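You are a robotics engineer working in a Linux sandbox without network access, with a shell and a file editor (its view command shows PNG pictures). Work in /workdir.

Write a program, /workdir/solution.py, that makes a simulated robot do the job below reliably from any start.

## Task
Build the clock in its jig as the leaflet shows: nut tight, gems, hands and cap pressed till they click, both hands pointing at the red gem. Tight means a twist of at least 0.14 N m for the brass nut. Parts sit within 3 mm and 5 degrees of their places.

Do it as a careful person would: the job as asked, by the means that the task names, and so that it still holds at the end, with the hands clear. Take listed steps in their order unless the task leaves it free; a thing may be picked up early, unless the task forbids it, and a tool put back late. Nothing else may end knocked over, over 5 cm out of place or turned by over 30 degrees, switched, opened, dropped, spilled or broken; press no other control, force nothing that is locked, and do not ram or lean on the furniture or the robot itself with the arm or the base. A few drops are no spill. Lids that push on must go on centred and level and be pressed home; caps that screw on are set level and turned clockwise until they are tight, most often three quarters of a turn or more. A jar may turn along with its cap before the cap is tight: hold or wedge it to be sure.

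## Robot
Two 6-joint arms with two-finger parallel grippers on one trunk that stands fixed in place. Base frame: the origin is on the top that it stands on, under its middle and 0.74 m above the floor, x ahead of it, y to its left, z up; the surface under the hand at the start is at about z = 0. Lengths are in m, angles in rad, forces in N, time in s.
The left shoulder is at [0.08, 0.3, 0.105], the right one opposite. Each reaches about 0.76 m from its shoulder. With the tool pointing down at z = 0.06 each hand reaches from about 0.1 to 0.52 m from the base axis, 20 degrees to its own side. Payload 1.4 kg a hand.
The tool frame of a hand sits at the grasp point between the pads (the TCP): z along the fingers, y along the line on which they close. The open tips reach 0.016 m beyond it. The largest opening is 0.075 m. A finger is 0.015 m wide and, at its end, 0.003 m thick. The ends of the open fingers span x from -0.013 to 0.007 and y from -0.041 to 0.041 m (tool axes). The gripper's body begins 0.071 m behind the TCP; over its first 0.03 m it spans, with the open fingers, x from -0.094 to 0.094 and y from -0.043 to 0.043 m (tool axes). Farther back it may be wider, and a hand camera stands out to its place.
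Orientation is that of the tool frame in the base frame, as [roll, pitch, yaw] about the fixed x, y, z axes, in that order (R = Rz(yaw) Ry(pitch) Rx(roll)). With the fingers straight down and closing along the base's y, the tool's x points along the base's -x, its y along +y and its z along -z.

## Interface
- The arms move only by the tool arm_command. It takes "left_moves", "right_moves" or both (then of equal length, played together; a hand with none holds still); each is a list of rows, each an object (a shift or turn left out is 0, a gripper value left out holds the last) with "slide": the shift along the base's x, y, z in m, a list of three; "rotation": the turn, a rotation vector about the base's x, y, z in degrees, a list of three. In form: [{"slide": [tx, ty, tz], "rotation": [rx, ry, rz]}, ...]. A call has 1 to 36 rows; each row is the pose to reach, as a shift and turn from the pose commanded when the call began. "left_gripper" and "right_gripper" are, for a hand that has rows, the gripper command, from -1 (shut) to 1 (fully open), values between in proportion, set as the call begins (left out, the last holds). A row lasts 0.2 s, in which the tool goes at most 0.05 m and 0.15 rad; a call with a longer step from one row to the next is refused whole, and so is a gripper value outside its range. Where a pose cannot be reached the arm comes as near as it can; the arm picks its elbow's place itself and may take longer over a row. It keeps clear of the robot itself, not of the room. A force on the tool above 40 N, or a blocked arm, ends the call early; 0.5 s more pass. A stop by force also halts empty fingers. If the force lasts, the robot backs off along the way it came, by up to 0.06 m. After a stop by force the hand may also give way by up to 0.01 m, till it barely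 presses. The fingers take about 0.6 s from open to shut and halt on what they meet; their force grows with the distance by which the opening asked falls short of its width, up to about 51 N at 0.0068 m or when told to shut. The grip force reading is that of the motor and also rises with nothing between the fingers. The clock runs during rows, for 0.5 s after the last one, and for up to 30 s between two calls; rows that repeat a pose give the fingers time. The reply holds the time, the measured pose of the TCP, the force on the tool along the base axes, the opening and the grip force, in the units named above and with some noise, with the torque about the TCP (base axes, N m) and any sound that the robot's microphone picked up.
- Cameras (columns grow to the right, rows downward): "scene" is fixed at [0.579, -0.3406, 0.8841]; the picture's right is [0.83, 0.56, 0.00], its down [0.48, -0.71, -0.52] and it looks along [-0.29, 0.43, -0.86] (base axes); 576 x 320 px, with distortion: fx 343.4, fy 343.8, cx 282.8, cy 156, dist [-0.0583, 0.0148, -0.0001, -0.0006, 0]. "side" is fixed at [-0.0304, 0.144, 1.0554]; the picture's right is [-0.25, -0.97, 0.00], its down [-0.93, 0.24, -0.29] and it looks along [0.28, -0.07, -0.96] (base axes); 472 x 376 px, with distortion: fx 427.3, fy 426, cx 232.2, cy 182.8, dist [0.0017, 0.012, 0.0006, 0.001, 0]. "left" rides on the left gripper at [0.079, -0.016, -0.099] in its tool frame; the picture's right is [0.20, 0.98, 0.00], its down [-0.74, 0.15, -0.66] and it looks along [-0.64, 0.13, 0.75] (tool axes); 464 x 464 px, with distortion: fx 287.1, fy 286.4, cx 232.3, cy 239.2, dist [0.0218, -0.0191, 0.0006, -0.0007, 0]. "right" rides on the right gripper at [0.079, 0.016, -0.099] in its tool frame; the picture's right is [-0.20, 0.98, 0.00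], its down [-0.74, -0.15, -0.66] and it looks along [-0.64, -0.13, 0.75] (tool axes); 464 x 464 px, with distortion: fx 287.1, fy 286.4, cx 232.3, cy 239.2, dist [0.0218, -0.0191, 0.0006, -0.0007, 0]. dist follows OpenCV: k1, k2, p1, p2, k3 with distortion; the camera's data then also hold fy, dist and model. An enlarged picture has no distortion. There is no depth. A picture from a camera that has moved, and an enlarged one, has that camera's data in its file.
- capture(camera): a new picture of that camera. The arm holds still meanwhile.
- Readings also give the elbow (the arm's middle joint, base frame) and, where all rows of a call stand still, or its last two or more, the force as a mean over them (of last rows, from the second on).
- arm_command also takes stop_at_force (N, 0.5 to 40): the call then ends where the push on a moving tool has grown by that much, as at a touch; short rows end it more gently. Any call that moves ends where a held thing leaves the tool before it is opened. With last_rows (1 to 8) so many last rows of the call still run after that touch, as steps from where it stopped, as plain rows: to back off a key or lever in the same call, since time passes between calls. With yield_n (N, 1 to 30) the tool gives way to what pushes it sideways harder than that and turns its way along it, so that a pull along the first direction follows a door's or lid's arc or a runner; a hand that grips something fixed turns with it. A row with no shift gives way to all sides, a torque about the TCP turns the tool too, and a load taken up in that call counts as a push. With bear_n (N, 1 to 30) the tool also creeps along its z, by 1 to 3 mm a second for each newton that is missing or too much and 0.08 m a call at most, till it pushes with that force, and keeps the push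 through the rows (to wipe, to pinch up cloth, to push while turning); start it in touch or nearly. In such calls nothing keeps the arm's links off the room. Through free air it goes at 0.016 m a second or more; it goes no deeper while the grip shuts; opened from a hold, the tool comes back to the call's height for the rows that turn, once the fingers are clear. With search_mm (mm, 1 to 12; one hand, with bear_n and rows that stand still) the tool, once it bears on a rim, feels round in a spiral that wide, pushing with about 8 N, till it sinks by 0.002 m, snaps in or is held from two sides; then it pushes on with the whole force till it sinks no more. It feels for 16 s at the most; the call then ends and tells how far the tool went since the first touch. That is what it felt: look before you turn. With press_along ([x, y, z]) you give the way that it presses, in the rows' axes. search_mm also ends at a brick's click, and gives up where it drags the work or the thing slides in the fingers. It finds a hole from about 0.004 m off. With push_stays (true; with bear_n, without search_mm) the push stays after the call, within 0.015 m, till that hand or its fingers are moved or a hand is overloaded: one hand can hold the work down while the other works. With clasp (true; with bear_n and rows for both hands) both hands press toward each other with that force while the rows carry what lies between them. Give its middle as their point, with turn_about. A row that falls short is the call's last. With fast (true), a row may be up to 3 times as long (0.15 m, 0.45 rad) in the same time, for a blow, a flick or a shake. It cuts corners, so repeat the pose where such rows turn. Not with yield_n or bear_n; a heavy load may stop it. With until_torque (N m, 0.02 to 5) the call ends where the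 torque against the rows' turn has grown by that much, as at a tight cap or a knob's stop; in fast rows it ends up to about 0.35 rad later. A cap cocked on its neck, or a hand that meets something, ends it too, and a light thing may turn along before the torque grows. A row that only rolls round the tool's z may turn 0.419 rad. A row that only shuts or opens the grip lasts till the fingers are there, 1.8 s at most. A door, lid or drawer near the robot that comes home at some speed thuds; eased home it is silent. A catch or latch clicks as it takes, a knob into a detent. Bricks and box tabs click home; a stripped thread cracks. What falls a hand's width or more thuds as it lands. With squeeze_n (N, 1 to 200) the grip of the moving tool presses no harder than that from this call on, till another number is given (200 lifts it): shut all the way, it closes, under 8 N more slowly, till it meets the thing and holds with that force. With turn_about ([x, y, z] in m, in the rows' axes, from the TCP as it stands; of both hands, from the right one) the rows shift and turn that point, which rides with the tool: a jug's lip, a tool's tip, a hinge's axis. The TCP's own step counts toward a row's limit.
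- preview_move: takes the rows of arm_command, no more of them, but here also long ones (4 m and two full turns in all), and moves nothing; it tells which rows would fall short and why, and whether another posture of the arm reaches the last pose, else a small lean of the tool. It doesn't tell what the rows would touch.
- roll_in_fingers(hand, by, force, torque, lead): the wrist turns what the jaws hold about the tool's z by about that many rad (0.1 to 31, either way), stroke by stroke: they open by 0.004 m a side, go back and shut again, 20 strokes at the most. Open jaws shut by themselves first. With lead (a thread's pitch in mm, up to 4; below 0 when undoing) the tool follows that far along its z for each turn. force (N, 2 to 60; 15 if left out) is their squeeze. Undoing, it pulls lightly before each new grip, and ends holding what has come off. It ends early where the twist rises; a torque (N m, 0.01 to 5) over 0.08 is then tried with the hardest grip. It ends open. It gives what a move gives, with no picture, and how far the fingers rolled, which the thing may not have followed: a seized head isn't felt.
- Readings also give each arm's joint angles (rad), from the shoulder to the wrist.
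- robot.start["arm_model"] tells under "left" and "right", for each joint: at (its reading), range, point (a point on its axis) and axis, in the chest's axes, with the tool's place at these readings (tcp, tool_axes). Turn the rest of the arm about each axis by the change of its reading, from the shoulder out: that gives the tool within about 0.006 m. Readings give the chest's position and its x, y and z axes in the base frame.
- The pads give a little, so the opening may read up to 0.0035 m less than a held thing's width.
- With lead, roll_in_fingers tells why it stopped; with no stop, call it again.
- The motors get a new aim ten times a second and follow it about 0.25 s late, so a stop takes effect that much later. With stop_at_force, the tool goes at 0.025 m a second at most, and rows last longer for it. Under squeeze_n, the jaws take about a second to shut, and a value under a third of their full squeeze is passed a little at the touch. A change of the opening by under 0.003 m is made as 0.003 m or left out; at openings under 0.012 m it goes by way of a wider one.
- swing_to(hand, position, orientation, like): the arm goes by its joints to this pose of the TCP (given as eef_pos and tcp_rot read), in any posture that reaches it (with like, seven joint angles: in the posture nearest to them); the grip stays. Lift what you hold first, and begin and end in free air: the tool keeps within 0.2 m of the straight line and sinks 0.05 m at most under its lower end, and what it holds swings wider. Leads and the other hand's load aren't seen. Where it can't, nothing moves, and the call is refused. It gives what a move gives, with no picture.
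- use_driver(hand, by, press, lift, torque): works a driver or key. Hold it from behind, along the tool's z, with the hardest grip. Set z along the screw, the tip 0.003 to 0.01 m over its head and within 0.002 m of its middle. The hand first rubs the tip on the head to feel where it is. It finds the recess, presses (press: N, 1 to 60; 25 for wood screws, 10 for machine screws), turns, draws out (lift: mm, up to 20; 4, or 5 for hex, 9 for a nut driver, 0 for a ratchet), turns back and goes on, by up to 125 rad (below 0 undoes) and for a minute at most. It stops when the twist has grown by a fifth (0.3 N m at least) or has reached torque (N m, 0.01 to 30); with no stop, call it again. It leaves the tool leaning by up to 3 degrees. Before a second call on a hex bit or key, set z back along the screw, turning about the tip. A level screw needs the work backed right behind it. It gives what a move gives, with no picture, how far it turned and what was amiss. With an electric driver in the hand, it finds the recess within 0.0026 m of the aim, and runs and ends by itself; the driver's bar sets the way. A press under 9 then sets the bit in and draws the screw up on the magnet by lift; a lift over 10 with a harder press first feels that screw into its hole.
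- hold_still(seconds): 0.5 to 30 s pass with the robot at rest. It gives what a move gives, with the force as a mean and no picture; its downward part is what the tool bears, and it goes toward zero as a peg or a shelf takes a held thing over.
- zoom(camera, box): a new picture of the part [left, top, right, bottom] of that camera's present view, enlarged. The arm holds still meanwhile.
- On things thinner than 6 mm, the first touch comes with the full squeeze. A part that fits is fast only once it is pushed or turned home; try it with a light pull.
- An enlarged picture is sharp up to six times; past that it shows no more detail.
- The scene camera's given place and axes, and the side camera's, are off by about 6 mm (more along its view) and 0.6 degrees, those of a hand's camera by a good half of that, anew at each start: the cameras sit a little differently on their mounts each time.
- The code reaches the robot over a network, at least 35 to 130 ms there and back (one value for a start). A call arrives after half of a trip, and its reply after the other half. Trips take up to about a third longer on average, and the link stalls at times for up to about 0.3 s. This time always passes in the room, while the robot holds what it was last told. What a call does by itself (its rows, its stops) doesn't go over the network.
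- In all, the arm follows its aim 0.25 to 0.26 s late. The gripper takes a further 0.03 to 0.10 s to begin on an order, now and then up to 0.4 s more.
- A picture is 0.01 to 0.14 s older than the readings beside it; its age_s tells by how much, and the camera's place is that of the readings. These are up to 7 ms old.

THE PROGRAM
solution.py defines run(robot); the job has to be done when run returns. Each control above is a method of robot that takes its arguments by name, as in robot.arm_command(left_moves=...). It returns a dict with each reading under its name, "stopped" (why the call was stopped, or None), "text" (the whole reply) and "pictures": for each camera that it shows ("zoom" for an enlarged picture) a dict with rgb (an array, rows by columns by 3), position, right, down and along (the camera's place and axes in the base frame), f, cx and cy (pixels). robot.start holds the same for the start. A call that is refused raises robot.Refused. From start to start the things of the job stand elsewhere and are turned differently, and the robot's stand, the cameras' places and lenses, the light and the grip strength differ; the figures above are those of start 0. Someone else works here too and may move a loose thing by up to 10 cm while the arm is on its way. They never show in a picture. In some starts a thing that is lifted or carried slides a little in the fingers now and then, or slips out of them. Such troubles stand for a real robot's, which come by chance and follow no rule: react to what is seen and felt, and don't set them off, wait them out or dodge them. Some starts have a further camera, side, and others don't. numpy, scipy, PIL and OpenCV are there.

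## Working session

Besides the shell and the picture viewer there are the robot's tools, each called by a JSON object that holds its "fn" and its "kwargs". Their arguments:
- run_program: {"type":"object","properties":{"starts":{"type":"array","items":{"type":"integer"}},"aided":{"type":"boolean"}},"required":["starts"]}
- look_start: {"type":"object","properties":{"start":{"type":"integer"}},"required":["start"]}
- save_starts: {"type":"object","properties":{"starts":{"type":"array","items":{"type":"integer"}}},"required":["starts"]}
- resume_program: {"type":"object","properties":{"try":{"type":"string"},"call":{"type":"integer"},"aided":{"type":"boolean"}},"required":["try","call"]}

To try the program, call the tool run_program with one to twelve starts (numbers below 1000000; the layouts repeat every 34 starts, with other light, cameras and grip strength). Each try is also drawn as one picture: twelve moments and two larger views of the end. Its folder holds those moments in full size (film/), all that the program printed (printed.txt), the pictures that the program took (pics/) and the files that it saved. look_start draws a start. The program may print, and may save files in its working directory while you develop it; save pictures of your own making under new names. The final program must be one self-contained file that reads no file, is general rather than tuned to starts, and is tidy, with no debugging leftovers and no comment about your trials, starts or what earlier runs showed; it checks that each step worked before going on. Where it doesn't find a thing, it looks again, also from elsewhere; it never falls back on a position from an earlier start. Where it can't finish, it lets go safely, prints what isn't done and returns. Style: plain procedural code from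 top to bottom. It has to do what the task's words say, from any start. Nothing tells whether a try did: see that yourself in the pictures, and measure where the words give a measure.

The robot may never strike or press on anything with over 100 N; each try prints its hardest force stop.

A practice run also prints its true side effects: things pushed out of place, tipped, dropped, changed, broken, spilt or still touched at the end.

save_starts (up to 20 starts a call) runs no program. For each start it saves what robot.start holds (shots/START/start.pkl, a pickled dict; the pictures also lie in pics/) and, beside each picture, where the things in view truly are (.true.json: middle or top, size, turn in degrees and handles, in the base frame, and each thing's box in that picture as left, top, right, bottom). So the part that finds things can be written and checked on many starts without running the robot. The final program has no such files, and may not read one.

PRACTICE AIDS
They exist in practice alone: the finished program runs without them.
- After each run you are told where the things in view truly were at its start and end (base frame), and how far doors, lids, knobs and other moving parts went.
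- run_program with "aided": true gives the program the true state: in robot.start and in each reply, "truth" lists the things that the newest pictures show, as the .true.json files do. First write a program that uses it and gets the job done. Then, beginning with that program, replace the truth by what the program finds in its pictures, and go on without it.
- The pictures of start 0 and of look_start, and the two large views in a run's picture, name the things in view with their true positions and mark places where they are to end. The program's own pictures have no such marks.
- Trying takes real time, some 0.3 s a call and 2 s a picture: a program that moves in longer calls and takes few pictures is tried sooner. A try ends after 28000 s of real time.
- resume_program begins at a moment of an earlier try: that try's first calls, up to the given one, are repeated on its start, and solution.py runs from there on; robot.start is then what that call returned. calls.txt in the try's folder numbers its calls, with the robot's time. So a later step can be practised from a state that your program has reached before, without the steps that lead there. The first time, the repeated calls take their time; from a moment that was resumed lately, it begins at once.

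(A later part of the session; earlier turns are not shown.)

{"fn": "run_program", "kwargs": {"starts": [190,191,192,193,194,195,196,197,198,199,200,201]}}

```text
start 190: the program ran to its end; ended at 1728 s after 924 calls; force stops 0; side effects: none; picture: runs/060_start190/film.png
truly, at the start (base frame, m): clock movement middle [0.237, 0.345, 0.027], turned -39.0 degrees; rubber washer middle [0.432, -0.036, 0.02], turned -91.0 degrees; clock dial middle [0.419, 0.325, 0.032], turned -86.0 degrees; steel washer middle [0.431, -0.086, 0.019], turned -91.0 degrees; brass nut middle [0.43, -0.136, 0.022], turned -91.0 degrees; hour hand middle [0.492, -0.05, 0.022], turned 179.0 degrees; minute hand middle [0.49, -0.16, 0.022], turned 179.0 degrees; centre cap middle [0.417, -0.263, 0.006], turned -9.0 degrees; green gem middle [0.204, -0.073, 0.017], turned -86.0 degrees; pink gem middle [0.247, -0.11, 0.017], turned -86.0 degrees; blue gem middle [0.162, -0.035, 0.017], turned -86.0 degrees; green gem middle [0.21, -0.153, 0.017], turned -86.0 degrees; pink gem middle [0.17, -0.155, 0.017], turned -86.0 degrees; blue gem middle [0.244, -0.07, 0.017], turned -86.0 degrees; green gem middle [0.167, -0.115, 0.017], turned -86.0 degrees; pink gem middle [0.343, -0.037, 0.008], turned -172.0 degrees
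truly, at the end (base frame, m): clock movement middle [0.331, 0.13, 0.047], turned -91.0 degrees; rubber washer middle [0.337, 0.13, 0.038], turned -116.0 degrees; clock dial middle [0.337, 0.131, 0.042], turned -91.0 degrees; steel washer middle [0.337, 0.13, 0.045], turned -70.0 degrees; brass nut middle [0.337, 0.13, 0.05], turned 67.0 degrees; hour hand middle [0.354, 0.13, 0.058], turned -90.0 degrees; minute hand middle [0.364, 0.13, 0.066], turned -91.0 degrees; centre cap middle [0.337, 0.13, 0.076], turned 89.0 degrees; green gem middle [0.272, 0.17, 0.049], turned 17.0 degrees; pink gem middle [0.403, 0.168, 0.049], turned -45.0 degrees; blue gem middle [0.261, 0.132, 0.049], turned -55.0 degrees; green gem middle [0.402, 0.092, 0.049], turned -51.0 degrees; pink gem middle [0.374, 0.064, 0.049], turned -51.0 degrees; blue gem middle [0.338, 0.207, 0.049], turned 40.0 degrees; green gem middle [0.376, 0.196, 0.049], turned 131.0 degrees; pink gem middle [0.3, 0.197, 0.049], turned 176.0 degrees
The clock is built.

start 191: the program ran to its end; ended at 1669 s after 909 calls; force stops 0; side effects: none; picture: runs/060_start191/film.png
truly, at the start (base frame, m): clock movement middle [0.22, 0.398, 0.027], turned 99.0 degrees; rubber washer middle [0.422, 0.065, 0.02], turned -90.0 degrees; clock dial middle [0.387, 0.493, 0.032], turned -77.0 degrees; steel washer middle [0.422, 0.015, 0.019], turned -90.0 degrees; brass nut middle [0.422, -0.035, 0.022], turned -90.0 degrees; hour hand middle [0.482, 0.052, 0.022], turned 180.0 degrees; minute hand middle [0.482, -0.058, 0.022], turned -180.0 degrees; centre cap middle [0.362, -0.105, 0.006], turned -61.0 degrees; green gem middle [0.292, 0.015, 0.017], turned -90.0 degrees; pink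 gem middle [0.332, -0.025, 0.017], turned -90.0 degrees; blue gem middle [0.149, 0.094, 0.008], turned 130.0 degrees; green gem middle [0.292, -0.065, 0.017], turned -90.0 degrees; pink gem middle [0.19, -0.127, 0.008], turned 115.0 degrees; blue gem middle [0.332, 0.015, 0.017], turned -90.0 degrees; green gem middle [0.184, 0.08, 0.008], turned 108.0 degrees; pink gem middle [0.292, 0.055, 0.017], turned -90.0 degrees
truly, at the end (base frame, m): clock movement middle [0.33, 0.23, 0.047], turned -90.0 degrees; rubber washer middle [0.337, 0.229, 0.038], turned 29.0 degrees; clock dial middle [0.337, 0.229, 0.042], turned -90.0 degrees; steel washer middle [0.337, 0.229, 0.045], turned -175.0 degrees; brass nut middle [0.336, 0.23, 0.05], turned -54.0 degrees; hour hand middle [0.354, 0.23, 0.058], turned -90.0 degrees; minute hand middle [0.364, 0.23, 0.066], turned -90.0 degrees; centre cap middle [0.336, 0.23, 0.076], turned -9.0 degrees; green gem middle [0.271, 0.267, 0.049], turned -36.0 degrees; pink gem middle [0.271, 0.191, 0.049], turned -1.0 degrees; blue gem middle [0.261, 0.229, 0.049], turned -172.0 degrees; green gem middle [0.299, 0.163, 0.049], turned 24.0 degrees; pink gem middle [0.402, 0.268, 0.049], turned 179.0 degrees; blue gem middle [0.336, 0.305, 0.049], turned -42.0 degrees; green gem middle [0.403, 0.192, 0.049], turned 180.0 degrees; pink gem middle [0.375, 0.164, 0.049], turned -63.0 degrees
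green gem: stopped in row 17 (left hand): the held thing left the tool; the commanded pose is now the measured one
The clock is built.

start 192: the program ran to its end; ended at 1974 s after 1073 calls; force stops 0; side effects: none; picture: runs/060_start192/film.png
truly, at the start (base frame, m): clock movement middle [0.127, 0.166, 0.027], turned 132.0 degrees; rubber washer middle [0.43, 0.03, 0.02], turned -91.0 degrees; clock dial middle [0.402, 0.462, 0.032], turned -102.0 degrees; steel washer middle [0.429, -0.02, 0.019], turned -91.0 degrees; brass nut middle [0.428, -0.07, 0.022], turned -91.0 degrees; hour hand middle [0.489, 0.016, 0.022], turned 179.0 degrees; minute hand middle [0.487, -0.094, 0.022], turned 179.0 degrees; centre cap middle [0.449, -0.135, 0.014], turned -76.0 degrees; green gem middle [0.289, -0.031, 0.017], turned -89.0 degrees; pink gem middle [0.378, -0.075, 0.008], turned 116.0 degrees; blue gem middle [0.17, 0.098, 0.008], turned 94.0 degrees; green gem middle [0.168, -0.161, 0.008], turned 130.0 degrees; pink gem middle [0.272, -0.195, 0.009], turned -148.0 degrees; blue gem middle [0.329, -0.03, 0.017], turned -89.0 degrees; green gem middle [0.119, 0.015, 0.009], turned -23.0 degrees; pink gem middle [0.191, -0.022, 0.009], turned 138.0 degrees
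truly, at the end (base frame, m): clock movement middle [0.331, 0.179, 0.047], turned -90.0 degrees; rubber washer middle [0.338, 0.179, 0.038], turned -87.0 degrees; clock dial middle [0.337, 0.178, 0.042], turned -89.0 degrees; steel washer middle [0.337, 0.179, 0.045], turned -98.0 degrees; brass nut middle [0.337, 0.179, 0.05], turned -84.0 degrees; hour hand middle [0.355, 0.18, 0.058], turned -88.0 degrees; minute hand middle [0.365, 0.18, 0.066], turned -89.0 degrees; centre cap middle [0.337, 0.179, 0.076], turned -131.0 degrees; green gem middle [0.271, 0.216, 0.049], turned -147.0 degrees; pink gem middle [0.376, 0.113, 0.049], turned -138.0 degrees; blue gem middle [0.338, 0.102, 0.049], turned 160.0 degrees; green gem middle [0.404, 0.141, 0.049], turned -102.0 degrees; pink gem middle [0.403, 0.217, 0.049], turned -58.0 degrees; blue gem middle [0.261, 0.178, 0.049], turned -163.0 degrees; green gem middle [0.375, 0.245, 0.049], turned 45.0 degrees; pink gem middle [0.299, 0.244, 0.049], turned -159.0 degrees
blue gem: the blue gem does not find its way in
The clock is built.

start 193: the program ran to its end; ended at 1749 s after 945 calls; force stops 5, the hardest at 44 N; side effects: none; picture: runs/060_start193/film.png
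truly, at the start (base frame, m): clock movement middle [0.14, 0.49, 0.027], turned -80.0 degrees; rubber washer middle [0.428, 0.071, 0.02], turned -88.0 degrees; clock dial middle [0.417, 0.528, 0.032], turned -100.0 degrees; steel washer middle [0.43, 0.021, 0.019], turned -88.0 degrees; brass nut middle [0.431, -0.029, 0.022], turned -88.0 degrees; hour hand middle [0.489, 0.06, 0.022], turned -178.0 degrees; minute hand middle [0.492, -0.05, 0.022], turned -178.0 degrees; centre cap middle [0.439, -0.117, 0.014], turned 69.0 degrees; green gem middle [0.292, 0.015, 0.017], turned -90.0 degrees; pink gem middle [0.332, -0.025, 0.017], turned -90.0 degrees; blue gem middle [0.073, 0.059, 0.008], turned -103.0 degrees; green gem middle [0.197, -0.145, 0.008], turned 138.0 degrees; pink gem middle [0.252, -0.065, 0.017], turned -90.0 degrees; blue gem middle [0.38, 0.034, 0.008], turned -26.0 degrees; green gem middle [0.136, -0.063, 0.009], turned 33.0 degrees; pink gem middle [0.187, 0.087, 0.009], turned 169.0 degrees
truly, at the end (base frame, m): clock movement middle [0.331, 0.229, 0.047], turned -90.0 degrees; rubber washer middle [0.336, 0.23, 0.038], turned -54.0 degrees; clock dial middle [0.337, 0.229, 0.042], turned -89.0 degrees; steel washer middle [0.337, 0.23, 0.045], turned -176.0 degrees; brass nut middle [0.337, 0.229, 0.05], turned -53.0 degrees; hour hand middle [0.355, 0.23, 0.058], turned -89.0 degrees; minute hand middle [0.365, 0.23, 0.066], turned -89.0 degrees; centre cap middle [0.337, 0.229, 0.076], turned 100.0 degrees; green gem middle [0.403, 0.192, 0.049], turned -66.0 degrees; pink gem middle [0.298, 0.294, 0.049], turned 11.0 degrees; blue gem middle [0.338, 0.153, 0.049], turned 164.0 degrees; green gem middle [0.3, 0.163, 0.049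], turned 161.0 degrees; pink gem middle [0.272, 0.19, 0.049], turned -56.0 degrees; blue gem middle [0.336, 0.305, 0.049], turned 9.0 degrees; green gem middle [0.271, 0.266, 0.049], turned 115.0 degrees; pink gem middle [0.402, 0.268, 0.049], turned -130.0 degrees
green gem: the green gem does not find its way in
The clock is built.

start 194: the program ran to its end; ended at 1687 s after 950 calls; force stops 0; side effects: none; picture: runs/060_start194/film.png
truly, at the start (base frame, m): clock movement middle [0.196, 0.182, 0.027], turned 61.0 degrees; rubber washer middle [0.433, -0.049, 0.02], turned -93.0 degrees; clock dial middle [0.41, 0.39, 0.032], turned -103.0 degrees; steel washer middle [0.43, -0.099, 0.019], turned -93.0 degrees; brass nut middle [0.428, -0.149, 0.022], turned -93.0 degrees; hour hand middle [0.492, -0.064, 0.022], turned 177.0 degrees; minute hand middle [0.487, -0.174, 0.022], turned 177.0 degrees; centre cap middle [0.364, -0.239, 0.006], turned 149.0 degrees; green gem middle [0.203, -0.11, 0.008], turned -65.0 degrees; pink gem middle [0.339, -0.134, 0.017], turned -96.0 degrees; blue gem middle [0.096, -0.008, 0.008], turned -166.0 degrees; green gem middle [0.081, -0.143, 0.008], turned -139.0 degrees; pink gem middle [0.295, -0.169, 0.017], turned -63.0 degrees; blue gem middle [0.342, -0.094, 0.017], turned -96.0 degrees; green gem middle [0.115, -0.061, 0.009], turned -54.0 degrees; pink gem middle [0.145, 0.066, 0.009], turned -9.0 degrees
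truly, at the end (base frame, m): clock movement middle [0.332, 0.131, 0.047], turned -90.0 degrees; rubber washer middle [0.338, 0.13, 0.038], turned -68.0 degrees; clock dial middle [0.338, 0.131, 0.042], turned -91.0 degrees; steel washer middle [0.338, 0.131, 0.045], turned -79.0 degrees; brass nut middle [0.338, 0.131, 0.05], turned -64.0 degrees; hour hand middle [0.355, 0.131, 0.058], turned -91.0 degrees; minute hand middle [0.365, 0.131, 0.066], turned -90.0 degrees; centre cap middle [0.338, 0.131, 0.076], turned -146.0 degrees; green gem middle [0.403, 0.092, 0.049], turned -3.0 degrees; pink gem middle [0.375, 0.065, 0.049], turned -78.0 degrees; blue gem middle [0.339, 0.207, 0.049], turned 168.0 degrees; green gem middle [0.272, 0.17, 0.049], turned 16.0 degrees; pink gem middle [0.404, 0.168, 0.049], turned -14.0 degrees; blue gem middle [0.336, 0.055, 0.049], turned -81.0 degrees; green gem middle [0.377, 0.197, 0.049], turned 17.0 degrees; pink gem middle [0.301, 0.198, 0.049], turned 38.0 degrees
The clock is built.

start 195: the program ran to its end; ended at 1892 s after 1030 calls; force stops 0; side effects: none; picture: runs/060_start195/film.png
truly, at the start (base frame, m): clock movement middle [0.215, 0.437, 0.027], turned -13.0 degrees; rubber washer middle [0.412, 0.051, 0.02], turned -87.0 degrees; clock dial middle [0.385, 0.483, 0.032], turned -85.0 degrees; steel washer middle [0.414, 0.001, 0.019], turned -87.0 degrees; brass nut middle [0.417, -0.049, 0.022], turned -87.0 degrees; hour hand middle [0.472, 0.041, 0.022], turned -177.0 degrees; minute hand middle [0.478, -0.069, 0.022], turned -177.0 degrees; centre cap middle [0.395, -0.174, 0.006], turned 134.0 degrees; green gem middle [0.292, 0.015, 0.017], turned -90.0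 degrees; pink gem middle [0.23, -0.141, 0.008], turned 114.0 degrees; blue gem middle [0.252, 0.055, 0.017], turned -90.0 degrees; green gem middle [0.384, -0.072, 0.008], turned 107.0 degrees; pink gem middle [0.243, -0.124, 0.008], turned 25.0 degrees; blue gem middle [0.332, 0.015, 0.017], turned -90.0 degrees; green gem middle [0.273, -0.128, 0.008], turned -6.0 degrees; pink gem middle [0.051, 0.133, 0.009], turned -78.0 degrees
truly, at the end (base frame, m): clock movement middle [0.33, 0.23, 0.047], turned -91.0 degrees; rubber washer middle [0.337, 0.231, 0.038], turned 21.0 degrees; clock dial middle [0.337, 0.231, 0.042], turned -92.0 degrees; steel washer middle [0.336, 0.231, 0.045], turned -70.0 degrees; brass nut middle [0.336, 0.23, 0.05], turned -60.0 degrees; hour hand middle [0.354, 0.23, 0.058], turned -91.0 degrees; minute hand middle [0.364, 0.23, 0.066], turned -92.0 degrees; centre cap middle [0.336, 0.23, 0.076], turned 20.0 degrees; green gem middle [0.272, 0.271, 0.049], turned -40.0 degrees; pink gem middle [0.3, 0.298, 0.049], turned -155.0 degrees; blue gem middle [0.261, 0.233, 0.049], turned -50.0 degrees; green gem middle [0.401, 0.191, 0.049], turned 66.0 degrees; pink gem middle [0.404, 0.267, 0.049], turned -10.0 degrees; blue gem middle [0.335, 0.155, 0.049], turned -50.0 degrees; green gem middle [0.376, 0.296, 0.049], turned -172.0 degrees; pink gem middle [0.27, 0.195, 0.049], turned -43.0 degrees
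red gem: the red gem does not find its way in
The clock is built.

start 196: the program ran to its end; ended at 1674 s after 921 calls; force stops 0; side effects: none; picture: runs/060_start196/film.png
truly, at the start (base frame, m): clock movement middle [0.497, 0.299, 0.027], turned 85.0 degrees; rubber washer middle [0.412, 0.073, 0.02], turned -85.0 degrees; clock dial middle [0.39, 0.51, 0.032], turned -118.0 degrees; steel washer middle [0.416, 0.023, 0.019], turned -85.0 degrees; brass nut middle [0.42, -0.026, 0.022], turned -85.0 degrees; hour hand middle [0.472, 0.066, 0.022], turned -175.0 degrees; minute hand middle [0.482, -0.044, 0.022], turned -175.0 degrees; centre cap middle [0.453, -0.12, 0.014], turned -73.0 degrees; green gem middle [0.165, 0.116, 0.008], turned -60.0 degrees; pink gem middle [0.251, -0.138, 0.008], turned -168.0 degrees; blue gem middle [0.2, 0.165, 0.008], turned -132.0 degrees; green gem middle [0.198, -0.125, 0.009], turned -4.0 degrees; pink gem middle [0.195, 0.066, 0.009], turned -118.0 degrees; blue gem middle [0.332, 0.015, 0.017], turned -90.0 degrees; green gem middle [0.252, -0.025, 0.017], turned -90.0 degrees; pink gem middle [0.26, 0.092, 0.009], turned 10.0 degrees
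truly, at the end (base frame, m): clock movement middle [0.33, 0.23, 0.047], turned -90.0 degrees; rubber washer middle [0.336, 0.229, 0.038], turned -72.0 degrees; clock dial middle [0.336, 0.229, 0.042], turned -88.0 degrees; steel washer middle [0.336, 0.23, 0.045], turned -69.0 degrees; brass nut middle [0.336, 0.23, 0.05], turned -73.0 degrees; hour hand middle [0.353, 0.23, 0.058], turned -88.0 degrees; minute hand middle [0.363, 0.23, 0.066], turned -89.0 degrees; centre cap middle [0.336, 0.23, 0.076], turned -22.0 degrees; green gem middle [0.403, 0.193, 0.049], turned 7.0 degrees; pink gem middle [0.376, 0.164, 0.049], turned 172.0 degrees; blue gem middle [0.334, 0.305, 0.049], turned -8.0 degrees; green gem middle [0.372, 0.296, 0.049], turned 5.0 degrees; pink gem middle [0.271, 0.189, 0.049], turned -85.0 degrees; blue gem middle [0.338, 0.153, 0.049], turned -1.0 degrees; green gem middle [0.3, 0.162, 0.049], turned -71.0 degrees; pink gem middle [0.401, 0.269, 0.049], turned 34.0 degrees
blue gem: the blue gem does not find its way in
blue gem: the blue gem does not find its way in
green gem: the green gem does not find its way in
The clock is built.

start 197: the program ran to its end; ended at 2156 s after 1155 calls; force stops 0; side effects: none; picture: runs/060_start197/film.png
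truly, at the start (base frame, m): clock movement middle [0.182, 0.203, 0.027], turned 83.0 degrees; rubber washer middle [0.423, -0.091, 0.02], turned -66.0 degrees; clock dial middle [0.352, 0.416, 0.032], turned -91.0 degrees; steel washer middle [0.443, -0.137, 0.019], turned -66.0 degrees; brass nut middle [0.463, -0.183, 0.022], turned -66.0 degrees; hour hand middle [0.483, -0.078, 0.022], turned -156.0 degrees; minute hand middle [0.527, -0.179, 0.022], turned -156.0 degrees; centre cap middle [0.366, -0.19, 0.006], turned 61.0 degrees; green gem middle [0.292, -0.085, 0.017], turned -90.0 degrees; pink gem middle [0.332, -0.125, 0.017], turned -90.0 degrees; blue gem middle [0.157, -0.021, 0.008], turned -159.0 degrees; green gem middle [0.359, -0.231, 0.008], turned 119.0 degrees; blue gem middle [0.332, -0.085, 0.017], turned -90.0 degrees; green gem middle [0.209, -0.164, 0.009], turned 81.0 degrees; pink gem middle [0.233, 0.009, 0.008], turned -117.0 degrees; blue gem middle [0.332, -0.165, 0.017], turned -90.0 degrees
truly, at the end (base frame, m): clock movement middle [0.33, 0.13, 0.047], turned -90.0 degrees; rubber washer middle [0.336, 0.13, 0.038], turned -51.0 degrees; clock dial middle [0.336, 0.13, 0.042], turned -90.0 degrees; steel washer middle [0.335, 0.13, 0.045], turned -53.0 degrees; brass nut middle [0.336, 0.13, 0.05], turned -27.0 degrees; hour hand middle [0.353, 0.131, 0.058], turned -89.0 degrees; minute hand middle [0.363, 0.13, 0.066], turned -90.0 degrees; centre cap middle [0.336, 0.13, 0.076], turned 15.0 degrees; green gem middle [0.374, 0.196, 0.049], turned -156.0 degrees; pink gem middle [0.27, 0.092, 0.049], turned -69.0 degrees; blue gem middle [0.336, 0.206, 0.049], turned 7.0 degrees; green gem middle [0.402, 0.092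, 0.049], turned 156.0 degrees; blue gem middle [0.336, 0.054, 0.049], turned -74.0 degrees; green gem middle [0.298, 0.064, 0.049], turned 71.0 degrees; pink gem middle [0.298, 0.196, 0.049], turned 159.0 degrees; blue gem middle [0.26, 0.13, 0.049], turned 102.0 degrees
blue gem: stopped in row 13 (right hand): the held thing left the tool; the commanded pose is now the measured one
minute hand: the minute hand does not find its way in
The clock is built.

start 198: the program ran to its end; ended at 2129 s after 1191 calls; force stops 0; side effects: none; picture: runs/060_start198/film.png
truly, at the start (base frame, m): clock movement middle [0.168, 0.13, 0.027], turned 62.0 degrees; rubber washer middle [0.422, 0.015, 0.02], turned -90.0 degrees; clock dial middle [0.386, 0.418, 0.032], turned -58.0 degrees; steel washer middle [0.422, -0.035, 0.019], turned -90.0 degrees; brass nut middle [0.422, -0.085, 0.022], turned -90.0 degrees; hour hand middle [0.482, 0.002, 0.022], turned 180.0 degrees; minute hand middle [0.482, -0.108, 0.022], turned -180.0 degrees; centre cap middle [0.408, -0.213, 0.006], turned -7.0 degrees; green gem middle [0.285, -0.034, 0.017], turned -89.0 degrees; pink gem middle [0.326, -0.074, 0.017], turned -89.0 degrees; blue gem middle [0.256, 0.06, 0.008], turned -133.0 degrees; green gem middle [0.183, -0.059, 0.008], turned -16.0 degrees; pink gem middle [0.201, -0.069, 0.009], turned -72.0 degrees; blue gem middle [0.325, -0.034, 0.017], turned -89.0 degrees; green gem middle [0.135, -0.089, 0.009], turned -170.0 degrees; pink gem middle [0.302, 0.067, 0.009], turned 56.0 degrees
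truly, at the end (base frame, m): clock movement middle [0.331, 0.18, 0.047], turned -90.0 degrees; rubber washer middle [0.338, 0.18, 0.038], turned 25.0 degrees; clock dial middle [0.337, 0.18, 0.042], turned -90.0 degrees; steel washer middle [0.338, 0.18, 0.045], turned -50.0 degrees; brass nut middle [0.337, 0.18, 0.05], turned -91.0 degrees; hour hand middle [0.355, 0.18, 0.058], turned -90.0 degrees; minute hand middle [0.365, 0.18, 0.066], turned -89.0 degrees; centre cap middle [0.337, 0.18, 0.076], turned 87.0 degrees; green gem middle [0.376, 0.246, 0.049], turned -19.0 degrees; pink gem middle [0.3, 0.246, 0.049], turned 48.0 degrees; blue gem middle [0.338, 0.256, 0.049], turned -165.0 degrees; green gem middle [0.403, 0.142, 0.049], turned -20.0 degrees; pink gem middle [0.375, 0.114, 0.049], turned 142.0 degrees; blue gem middle [0.337, 0.104, 0.049], turned -3.0 degrees; green gem middle [0.299, 0.115, 0.049], turned -126.0 degrees; pink gem middle [0.403, 0.218, 0.049], turned 104.0 degrees
The clock is built.

start 199: the program ran to its end; ended at 1841 s after 1032 calls; force stops 0; side effects: none; picture: runs/060_start199/film.png
truly, at the start (base frame, m): clock movement middle [0.186, 0.48, 0.027], turned -32.0 degrees; rubber washer middle [0.411, 0.007, 0.02], turned -87.0 degrees; clock dial middle [0.428, 0.482, 0.032], turned -92.0 degrees; steel washer middle [0.414, -0.043, 0.019], turned -87.0 degrees; brass nut middle [0.417, -0.093, 0.022], turned -87.0 degrees; hour hand middle [0.471, -0.002, 0.022], turned -177.0 degrees; minute hand middle [0.478, -0.112, 0.022], turned -177.0 degrees; centre cap middle [0.439, -0.145, 0.014], turned 5.0 degrees; green gem middle [0.298, 0.036, 0.017], turned -90.0 degrees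; pink gem middle [0.338, -0.004, 0.017], turned -90.0 degrees; blue gem middle [0.067, 0.166, 0.008], turned 20.0 degrees; green gem middle [0.224, -0.099, 0.008], turned 29.0 degrees; pink gem middle [0.159, -0.053, 0.008], turned 39.0 degrees; blue gem middle [0.338, 0.036, 0.017], turned -90.0 degrees; green gem middle [0.17, 0.04, 0.009], turned 67.0 degrees; pink gem middle [0.298, 0.076, 0.017], turned -90.0 degrees
truly, at the end (base frame, m): clock movement middle [0.331, 0.23, 0.047], turned -90.0 degrees; rubber washer middle [0.337, 0.231, 0.038], turned 37.0 degrees; clock dial middle [0.337, 0.23, 0.042], turned -90.0 degrees; steel washer middle [0.337, 0.23, 0.045], turned -74.0 degrees; brass nut middle [0.337, 0.23, 0.05], turned -76.0 degrees; hour hand middle [0.354, 0.23, 0.058], turned -90.0 degrees; minute hand middle [0.364, 0.23, 0.066], turned -90.0 degrees; centre cap middle [0.337, 0.23, 0.076], turned 105.0 degrees; green gem middle [0.375, 0.296, 0.049], turned -46.0 degrees; pink gem middle [0.299, 0.296, 0.049], turned -10.0 degrees; blue gem middle [0.337, 0.154, 0.049], turned 29.0 degrees; green gem middle [0.403, 0.192, 0.049], turned -12.0 degrees; pink gem middle [0.375, 0.164, 0.049], turned -10.0 degrees; blue gem middle [0.337, 0.306, 0.049], turned -53.0 degrees; green gem middle [0.271, 0.268, 0.049], turned 121.0 degrees; pink gem middle [0.271, 0.192, 0.049], turned -68.0 degrees
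dial: stopped in row 4 (left hand): the held thing left the tool; the commanded pose is now the measured one
blue gem: something is in the way of the left hand
blue gem: the blue gem has skidded off its seat
The clock is built.

start 200: the program ran to its end; ended at 1576 s after 1063 calls; force stops 0; side effects: none; picture: runs/060_start200/film.png
truly, at the start (base frame, m): clock movement middle [0.198, 0.387, 0.027], turned 8.0 degrees; rubber washer middle [0.424, 0.061, 0.02], turned -88.0 degrees; clock dial middle [0.431, 0.457, 0.032], turned -89.0 degrees; steel washer middle [0.425, 0.011, 0.019], turned -88.0 degrees; brass nut middle [0.427, -0.039, 0.022], turned -88.0 degrees; hour hand middle [0.484, 0.05, 0.022], turned -178.0 degrees; minute hand middle [0.488, -0.06, 0.022], turned -178.0 degrees; centre cap middle [0.398, -0.146, 0.006], turned 174.0 degrees; green gem middle [0.292, 0.015, 0.017], turned -90.0 degrees; pink gem middle [0.332, -0.025, 0.017], turned -90.0 degrees; blue gem middle [0.24, 0.098, 0.008], turned -55.0 degrees; green gem middle [0.175, -0.021, 0.008], turned 149.0 degrees; pink gem middle [0.116, -0.001, 0.008], turned 113.0 degrees; blue gem middle [0.332, 0.015, 0.017], turned -90.0 degrees; green gem middle [0.368, -0.092, 0.009], turned 153.0 degrees; pink gem middle [0.109, 0.2, 0.009], turned 90.0 degrees
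truly, at the end (base frame, m): clock movement middle [0.331, 0.23, 0.047], turned -90.0 degrees; rubber washer middle [0.338, 0.23, 0.038], turned 51.0 degrees; clock dial middle [0.338, 0.231, 0.042], turned -91.0 degrees; steel washer middle [0.338, 0.231, 0.045], turned -54.0 degrees; brass nut middle [0.337, 0.23, 0.05], turned -68.0 degrees; hour hand middle [0.355, 0.23, 0.058], turned -91.0 degrees; minute hand middle [0.365, 0.23, 0.066], turned -91.0 degrees; centre cap middle [0.337, 0.23, 0.076], turned -115.0 degrees; green gem middle [0.273, 0.27, 0.049], turned -39.0 degrees; pink gem middle [0.301, 0.297, 0.049], turned -143.0 degrees; blue gem middle [0.339, 0.307, 0.049], turned 25.0 degrees; green gem middle [0.377, 0.296, 0.049], turned -134.0 degrees; pink gem middle [0.374, 0.164, 0.049], turned 131.0 degrees; blue gem middle [0.336, 0.155, 0.049], turned -10.0 degrees; green gem middle [0.403, 0.192, 0.049], turned -171.0 degrees; pink gem middle [0.404, 0.268, 0.049], turned 137.0 degrees
green gem: the green gem does not find its way in
The clock is built.

start 201: the program ran to its end; ended at 2642 s after 1195 calls; force stops 0; side effects: none; picture: runs/060_start201/film.png
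truly, at the start (base frame, m): clock movement middle [0.195, 0.36, 0.027], turned 67.0 degrees; rubber washer middle [0.423, -0.004, 0.02], turned -92.0 degrees; clock dial middle [0.365, 0.394, 0.032], turned -102.0 degrees; steel washer middle [0.422, -0.054, 0.019], turned -92.0 degrees; brass nut middle [0.42, -0.104, 0.022], turned -92.0 degrees; hour hand middle [0.483, -0.019, 0.022], turned 178.0 degrees; minute hand middle [0.48, -0.129, 0.022], turned 178.0 degrees; centre cap middle [0.44, -0.142, 0.014], turned -13.0 degrees; green gem middle [0.292, -0.035, 0.017], turned -90.0 degrees; pink gem middle [0.332, -0.075, 0.017], turned -90.0 degrees; blue gem middle [0.17, 0.057, 0.008], turned -48.0 degrees; green gem middle [0.265, -0.196, 0.008], turned 44.0 degrees; pink gem middle [0.093, 0.026, 0.008], turned -111.0 degrees; blue gem middle [0.332, -0.035, 0.017], turned -90.0 degrees; green gem middle [0.252, -0.075, 0.017], turned -90.0 degrees; pink gem middle [0.309, 0.072, 0.008], turned 180.0 degrees
truly, at the end (base frame, m): clock movement middle [0.331, 0.18, 0.047], turned -90.0 degrees; rubber washer middle [0.338, 0.181, 0.038], turned -75.0 degrees; clock dial middle [0.337, 0.181, 0.042], turned -90.0 degrees; brass nut middle [0.337, 0.18, 0.05], turned -88.0 degrees; hour hand middle [0.487, -0.02, 0.022], turned 177.0 degrees; minute hand middle [0.483, -0.13, 0.022], turned 178.0 degrees; centre cap middle [0.443, -0.143, 0.014], turned -13.0 degrees; green gem middle [0.299, 0.115, 0.049], turned 55.0 degrees; pink gem middle [0.375, 0.115, 0.049], turned -56.0 degrees; blue gem middle [0.337, 0.105, 0.049], turned -6.0 degrees; green gem middle [0.376, 0.246, 0.049], turned 131.0 degrees; pink gem middle [0.3, 0.247, 0.049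], turned 70.0 degrees; blue gem middle [0.338, 0.257, 0.049], turned 16.0 degrees; green gem middle [0.403, 0.142, 0.049], turned -26.0 degrees; pink gem middle [0.403, 0.218, 0.049], turned 113.0 degrees; blue gem middle [0.261, 0.181, 0.049], turned 134.0 degrees
red gem: the red gem is not home
red gem: the red gem could not be gripped
red gem: the red gem could not be gripped
hour hand: the right hand does not get to its aim
hour hand: the right hand does not get to its aim
hour hand: the right hand does not get to its aim
hour hand: the left hand does not get to its aim
hour hand: the right hand does not get to its aim
hour hand: the left hand does not get to its aim
hour hand: the right hand does not get to its aim
hour hand: the left hand does not get to its aim
Stopped: the hour hand could not be set in.
Not done: hour hand, minute hand, cap
```

```bash
cd /workdir; cp solution.py final_060.py; cat z15.py; python3 z15.py 060; ls v/end_060*; cat meas.py
```

```text
import glob,json,sys,numpy as np,cv2
run=sys.argv[1]; tiles=[]; tiles2=[]
OFF=[0,0,100,100,100,200,200,100,200,0,200,0,0,0,0,200,50,200,0,-100,0,100,50,100,0,100,100,0,50,100,100,50,200,100]
for d in sorted(glob.glob(f'runs/{run}_start*')):
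    s=int(d.split('start')[1]); im=cv2.imread(sorted(glob.glob(d+'/film/*'))[-1])
    hsv=cv2.cvtColor(im,cv2.COLOR_BGR2HSV)
    m=((hsv[...,0]>12)&(hsv[...,0]<35)&(hsv[...,1]>140)&(hsv[...,2]>170)).astype(np.float32)
    m=cv2.GaussianBlur(m,(0,0),12); y,x=np.unravel_index(m.argmax(),m.shape)
    c=cv2.getRectSubPix(im,(100,100),(float(x),float(y))); c=cv2.resize(c,(400,400),interpolation=cv2.INTER_CUBIC)
    cv2.putText(c,str(s),(5,25),0,0.8,(0,255,255),2); tiles.append(c)
while len(tiles)%4: tiles.append(tiles[0]*0)
cv2.imwrite('v/end_%s.png'%run,np.vstack([np.hstack(tiles[i:i+4]) for i in range(0,len(tiles),4)]))
v/end_060.png
import numpy as np
def run(r):
    def nut():
        t=r.capture(camera='left').get('truth')
        t=t if isinstance(t,list) else [dict(name=k,**v) if isinstance(v,dict) else v for k,v in t.items()]
        x=[x for x in t if 'brass nut' in str(x)]
        return [v for k,v in x[0].items() if 'turn' in k] if x and isinstance(x[0],dict) else str(x)[:300]
    def turn(a,**k):
        return r.arm_command(left_moves=[{'rotation':[0,0,a]}]*3,**k)
    print('nut',nut())
    for _ in range(2): turn(8)
    print('free',[round(turn(-4)['left_wrist_torque'][2],2) for _ in range(4)],nut())
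    print('shut',turn(0,left_gripper=-1,squeeze_n=200)['left_finger_gap'],nut())
    out=[]
    for i in range(18):
        a=turn(-4); out.append((round(np.degrees(a['left_tcp_rot'][2])),round(a['left_wrist_torque'][2],2),nut()))
        if a['left_wrist_torque'][2]<-0.5: break
    print(out)
    turn(0,left_gripper=0)
```

View /workdir/v/end_060.png

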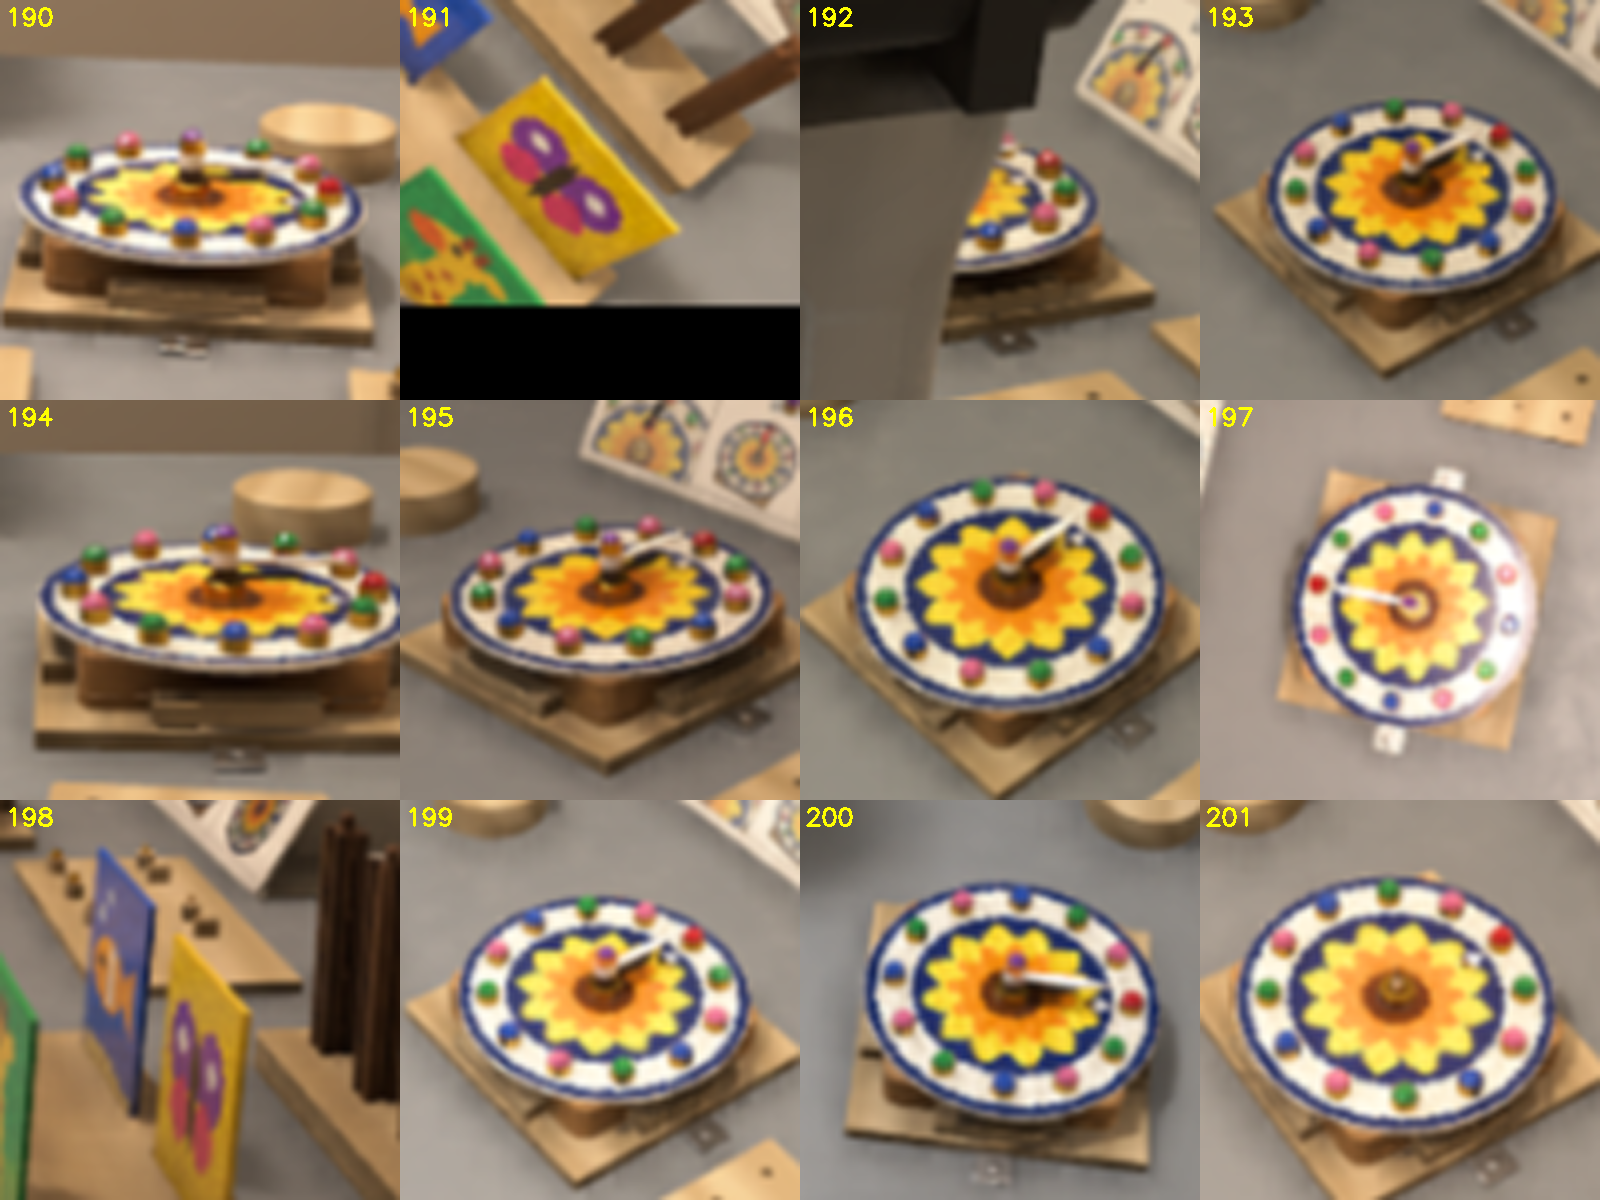

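```bash
cd /workdir && cat > z30.py <<'EOF'
import glob,os,sys,cv2,numpy as np
t=[]
for s in sys.argv[2:]:
    fs=sorted((int(os.path.basename(f).split('_')[0]),f) for f in glob.glob(f'runs/{sys.argv[1]}_start{s}/pics/*.png') if 'zoom' not in f)
    print(s,fs[-1][0])
    im=cv2.imread(fs[-1][1]); cv2.putText(im,s,(5,25),0,.8,(0,255,255),2); t.append(cv2.resize(im,(464,464)))
cv2.imwrite('v/b.png',np.hstack(t))
EOF
python3 z30.py 060 191 192 198; ls runs/060_start201/pics | tail -3; ls runs/060_start201/pics/*.png | wc -l
```

```text
191 956
192 1125
198 1242
984_right.png
990_zoom.json
990_zoom.png
335
```

View /workdir/v/b.png

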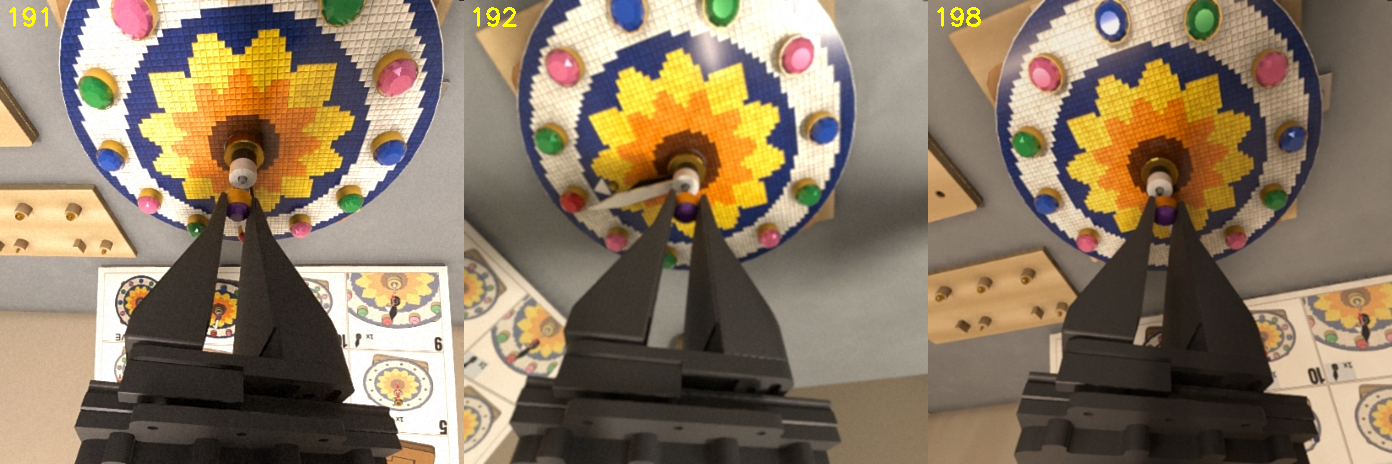

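View /workdir/runs/060_start201/film.png

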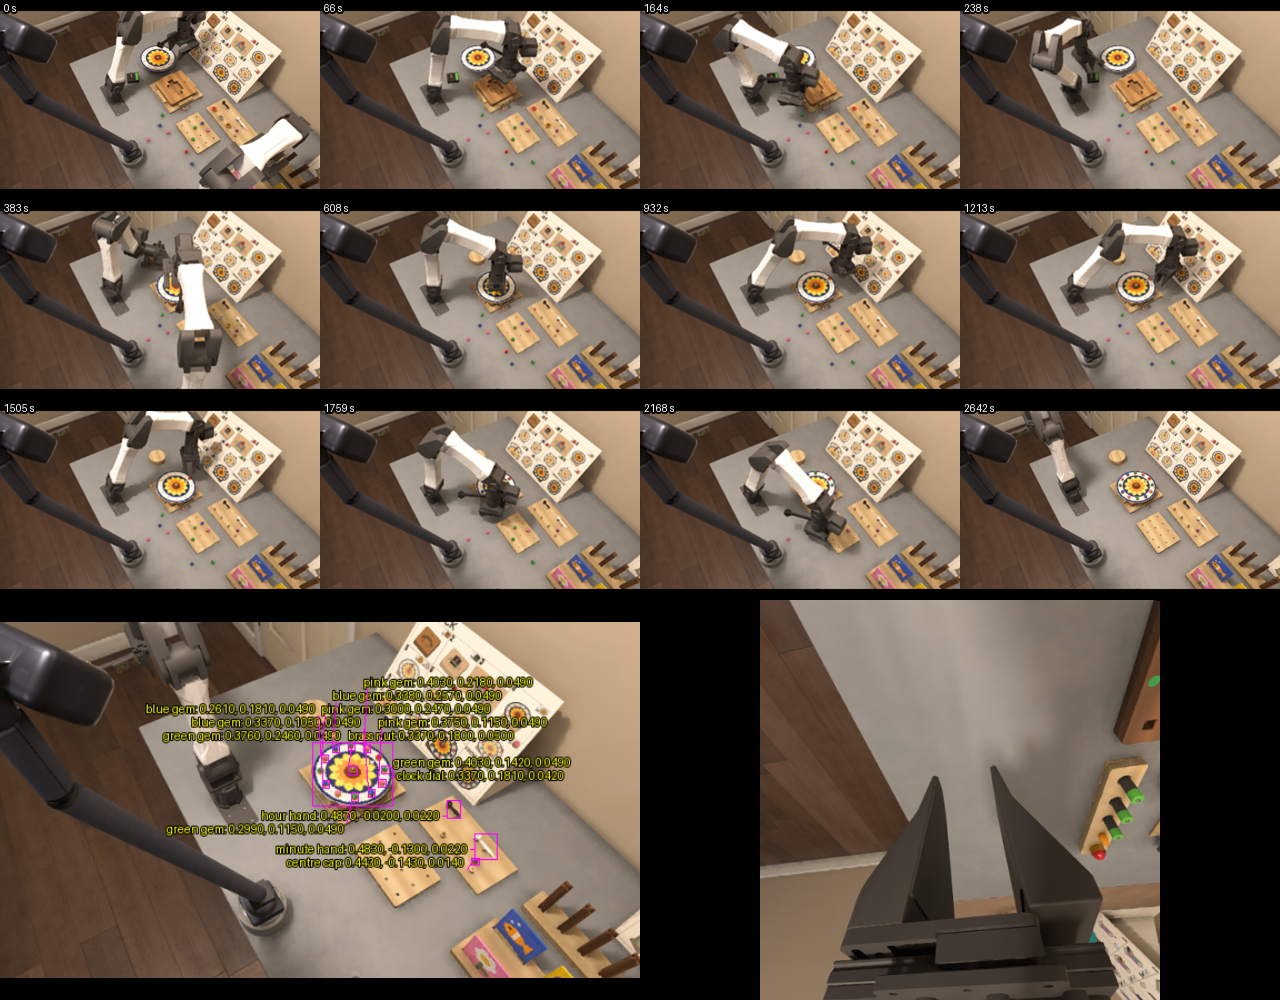

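```bash
cd /workdir && tail -75 runs/060_start201/calls.txt | tr '\n' ';' | sed 's/arm_command/a/g; s/ s / /g; s/capture/c/g'; echo; ls runs/060_start201/pics/*.png | xargs -n1 basename | sort -n | tail -12 | tr '\n' ' '; python3 pm.py 060_start201 395 600 160 8; grep -n "def find_leaflet" -A42 src/40_survey.py; grep -n leaflet src/*.py | grep -v 40_survey
```

```text
1121 2422.7 a;1122 2424.3 a;1123 2426.9 a;1124 2428.5 a;1125 2429.9 a;1126 2431.7 a;1127 2433.7 a;1128 2439.5 a;1129 2447.5 a;1130 2450.3 a;1131 2451.5 a;1132 2452.7 a;1133 2453.9 a;1134 2455.5 a;1135 2455.6 c;1136 2459.2 a;1137 2460.6 a;1138 2461.8 a;1139 2463.0 a;1140 2464.6 a;1141 2464.7 c;1142 2473.9 a;1143 2476.3 a;1144 2477.7 a;1145 2478.9 a;1146 2480.1 a;1147 2481.8 a;1148 2481.9 c;1149 2484.5 a;1150 2492.5 a;1151 2498.1 a;1152 2505.9 a;1153 2507.7 a;1154 2509.2 a;1155 2510.4 a;1156 2511.6 a;1157 2513.0 a;1158 2513.1 c;1159 2521.8 a;1160 2523.9 a;1161 2531.8 a;1162 2534.6 a;1163 2535.8 a;1164 2537.0 a;1165 2538.2 a;1166 2539.8 a;1167 2540.0 c;1168 2548.8 a;1169 2551.2 a;1170 2559.1 a;1171 2563.9 a;1172 2565.1 a;1173 2566.3 a;1174 2567.5 a;1175 2569.1 a;1176 2569.2 c;1177 2578.8 a;1178 2583.6 a;1179 2591.5 a;1180 2597.3 a;1181 2598.5 a;1182 2599.8 a;1183 2601.0 a;1184 2602.6 a;1185 2602.7 c;1186 2612.0 a;1187 2617.6 a;1188 2625.7 a;1189 2627.5 a;1190 2628.7 a;1191 2630.0 a;1192 2631.2 a;1193 2632.6 a;1194 2640.4 a;1195 2642.5 a;
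1164_zoom.png 1171_zoom.png 1178_zoom.png 1181_left.png 1182_zoom.png 1199_right.png 1205_right.png 1212_right.png 1222_left.png 1232_right.png 1241_left.png 1250_right.png 96 (1920, 1280, 3)
105:def find_leaflet(views):
106-    """Notes how near to the jig the leaflet leans, by the line along which its pale margin meets the table."""
107-    spots = placed(the("base").T, [0.2, 0.03, 0] + grid([0.12, 0.34, 0], 2 * MM))
108-    steps, sightings = 0.0, 2.0
109-    for view in views:
110-        behind = [blocked(placed(inverse(thing.T), view.eye), placed(inverse(thing.T), spots), SHAPES[thing.kind][:2], 5 * MM) for thing in things]
111-        seen = (in_sight(view, spots, 6 * MM) & ~np.any(behind, axis=0)).reshape(-1, 121)
112-        tone = np.log(sample(view, project(view, spots).reshape(-1, 121, 2)).min(-1) + 0.05)
113-        steps = steps + seen * np.clip(np.roll(tone, -2, 1) - np.roll(tone, 2, 1), -0.3, 0.3)
114-        sightings = sightings + seen
115-    steps, lines = steps / sightings * (np.abs(np.arange(121) - 60) < 50), []
116-    for yaw in np.arange(-12, 12.1, 0.5) * DEG:
117-        end = np.round([-100 * np.sin(yaw), 100 * np.cos(yaw)]).astype(int)
118-        along = cv2.filter2D(steps, -1, cv2.line(np.zeros((201, 201)), 100 - end, 100 + end, 1.0), borderType=cv2.BORDER_CONSTANT)
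119-        lines.append((along.max(), yaw, spots[along.argmax()]))
120-    clearness, yaw, foot = max(lines, key=lambda line: line[0])
121-    log("leaflet", clearness, yaw / DEG, placed(inverse(the("base").T), foot) / MM)
122-    note("leaflet", level(foot, yaw_of(the("base").T) + yaw))
123-
124-
125-def take_bearings(views, reaches):
126-    """Calibrates the arms on the large things in these views."""
127-    for reach in reaches:
128-        fixes.clear()
129-        for view in map(refreshed, views):
130-            for thing in things:
131-                slack = [2 * DEG] * 3 + [0.01] * 3 if reach < 10 * MM else [4 * DEG] * 3 + [0.02] * 3
132-                found = thing.kind in LARGE and refind(view, thing.kind, thing.T, slack, reach)
133-                if found:
134-                    add_fix(view, thing, found)
135-        calibrate()
136-    for view in views:
137-        refreshed(view)
src/10_geometry.py:1:"""Builds the sunflower clock of the leaflet with two arms and the cameras on their hands.
src/10_geometry.py:4:leaflet's steps in order. Each part is looked at before it is gripped and again in the fingers, is lined up with its seat
src/16_parts.py:46:    "leaflet": [prism(None, oblong(0.5 * z - 10, 200, -230, 230), 0, z + 10) for z in range(0, 280, 10)],
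src/35_table.py:9:# What stands with a thing without being part of its shape. The leaflet leans behind the jig, the lantern kit stands to its right.
src/45_small.py:221:        by_leaflet = only_brass and seed[0] > the("base").T[0, 3] + 0.16
src/45_small.py:222:        if by_leaflet or height_at(floors, seed) > highest or noted_near(view, seed, 11 * MM) and kinds != ["movement"]:
src/50_search.py:109:    find_leaflet(views)
```

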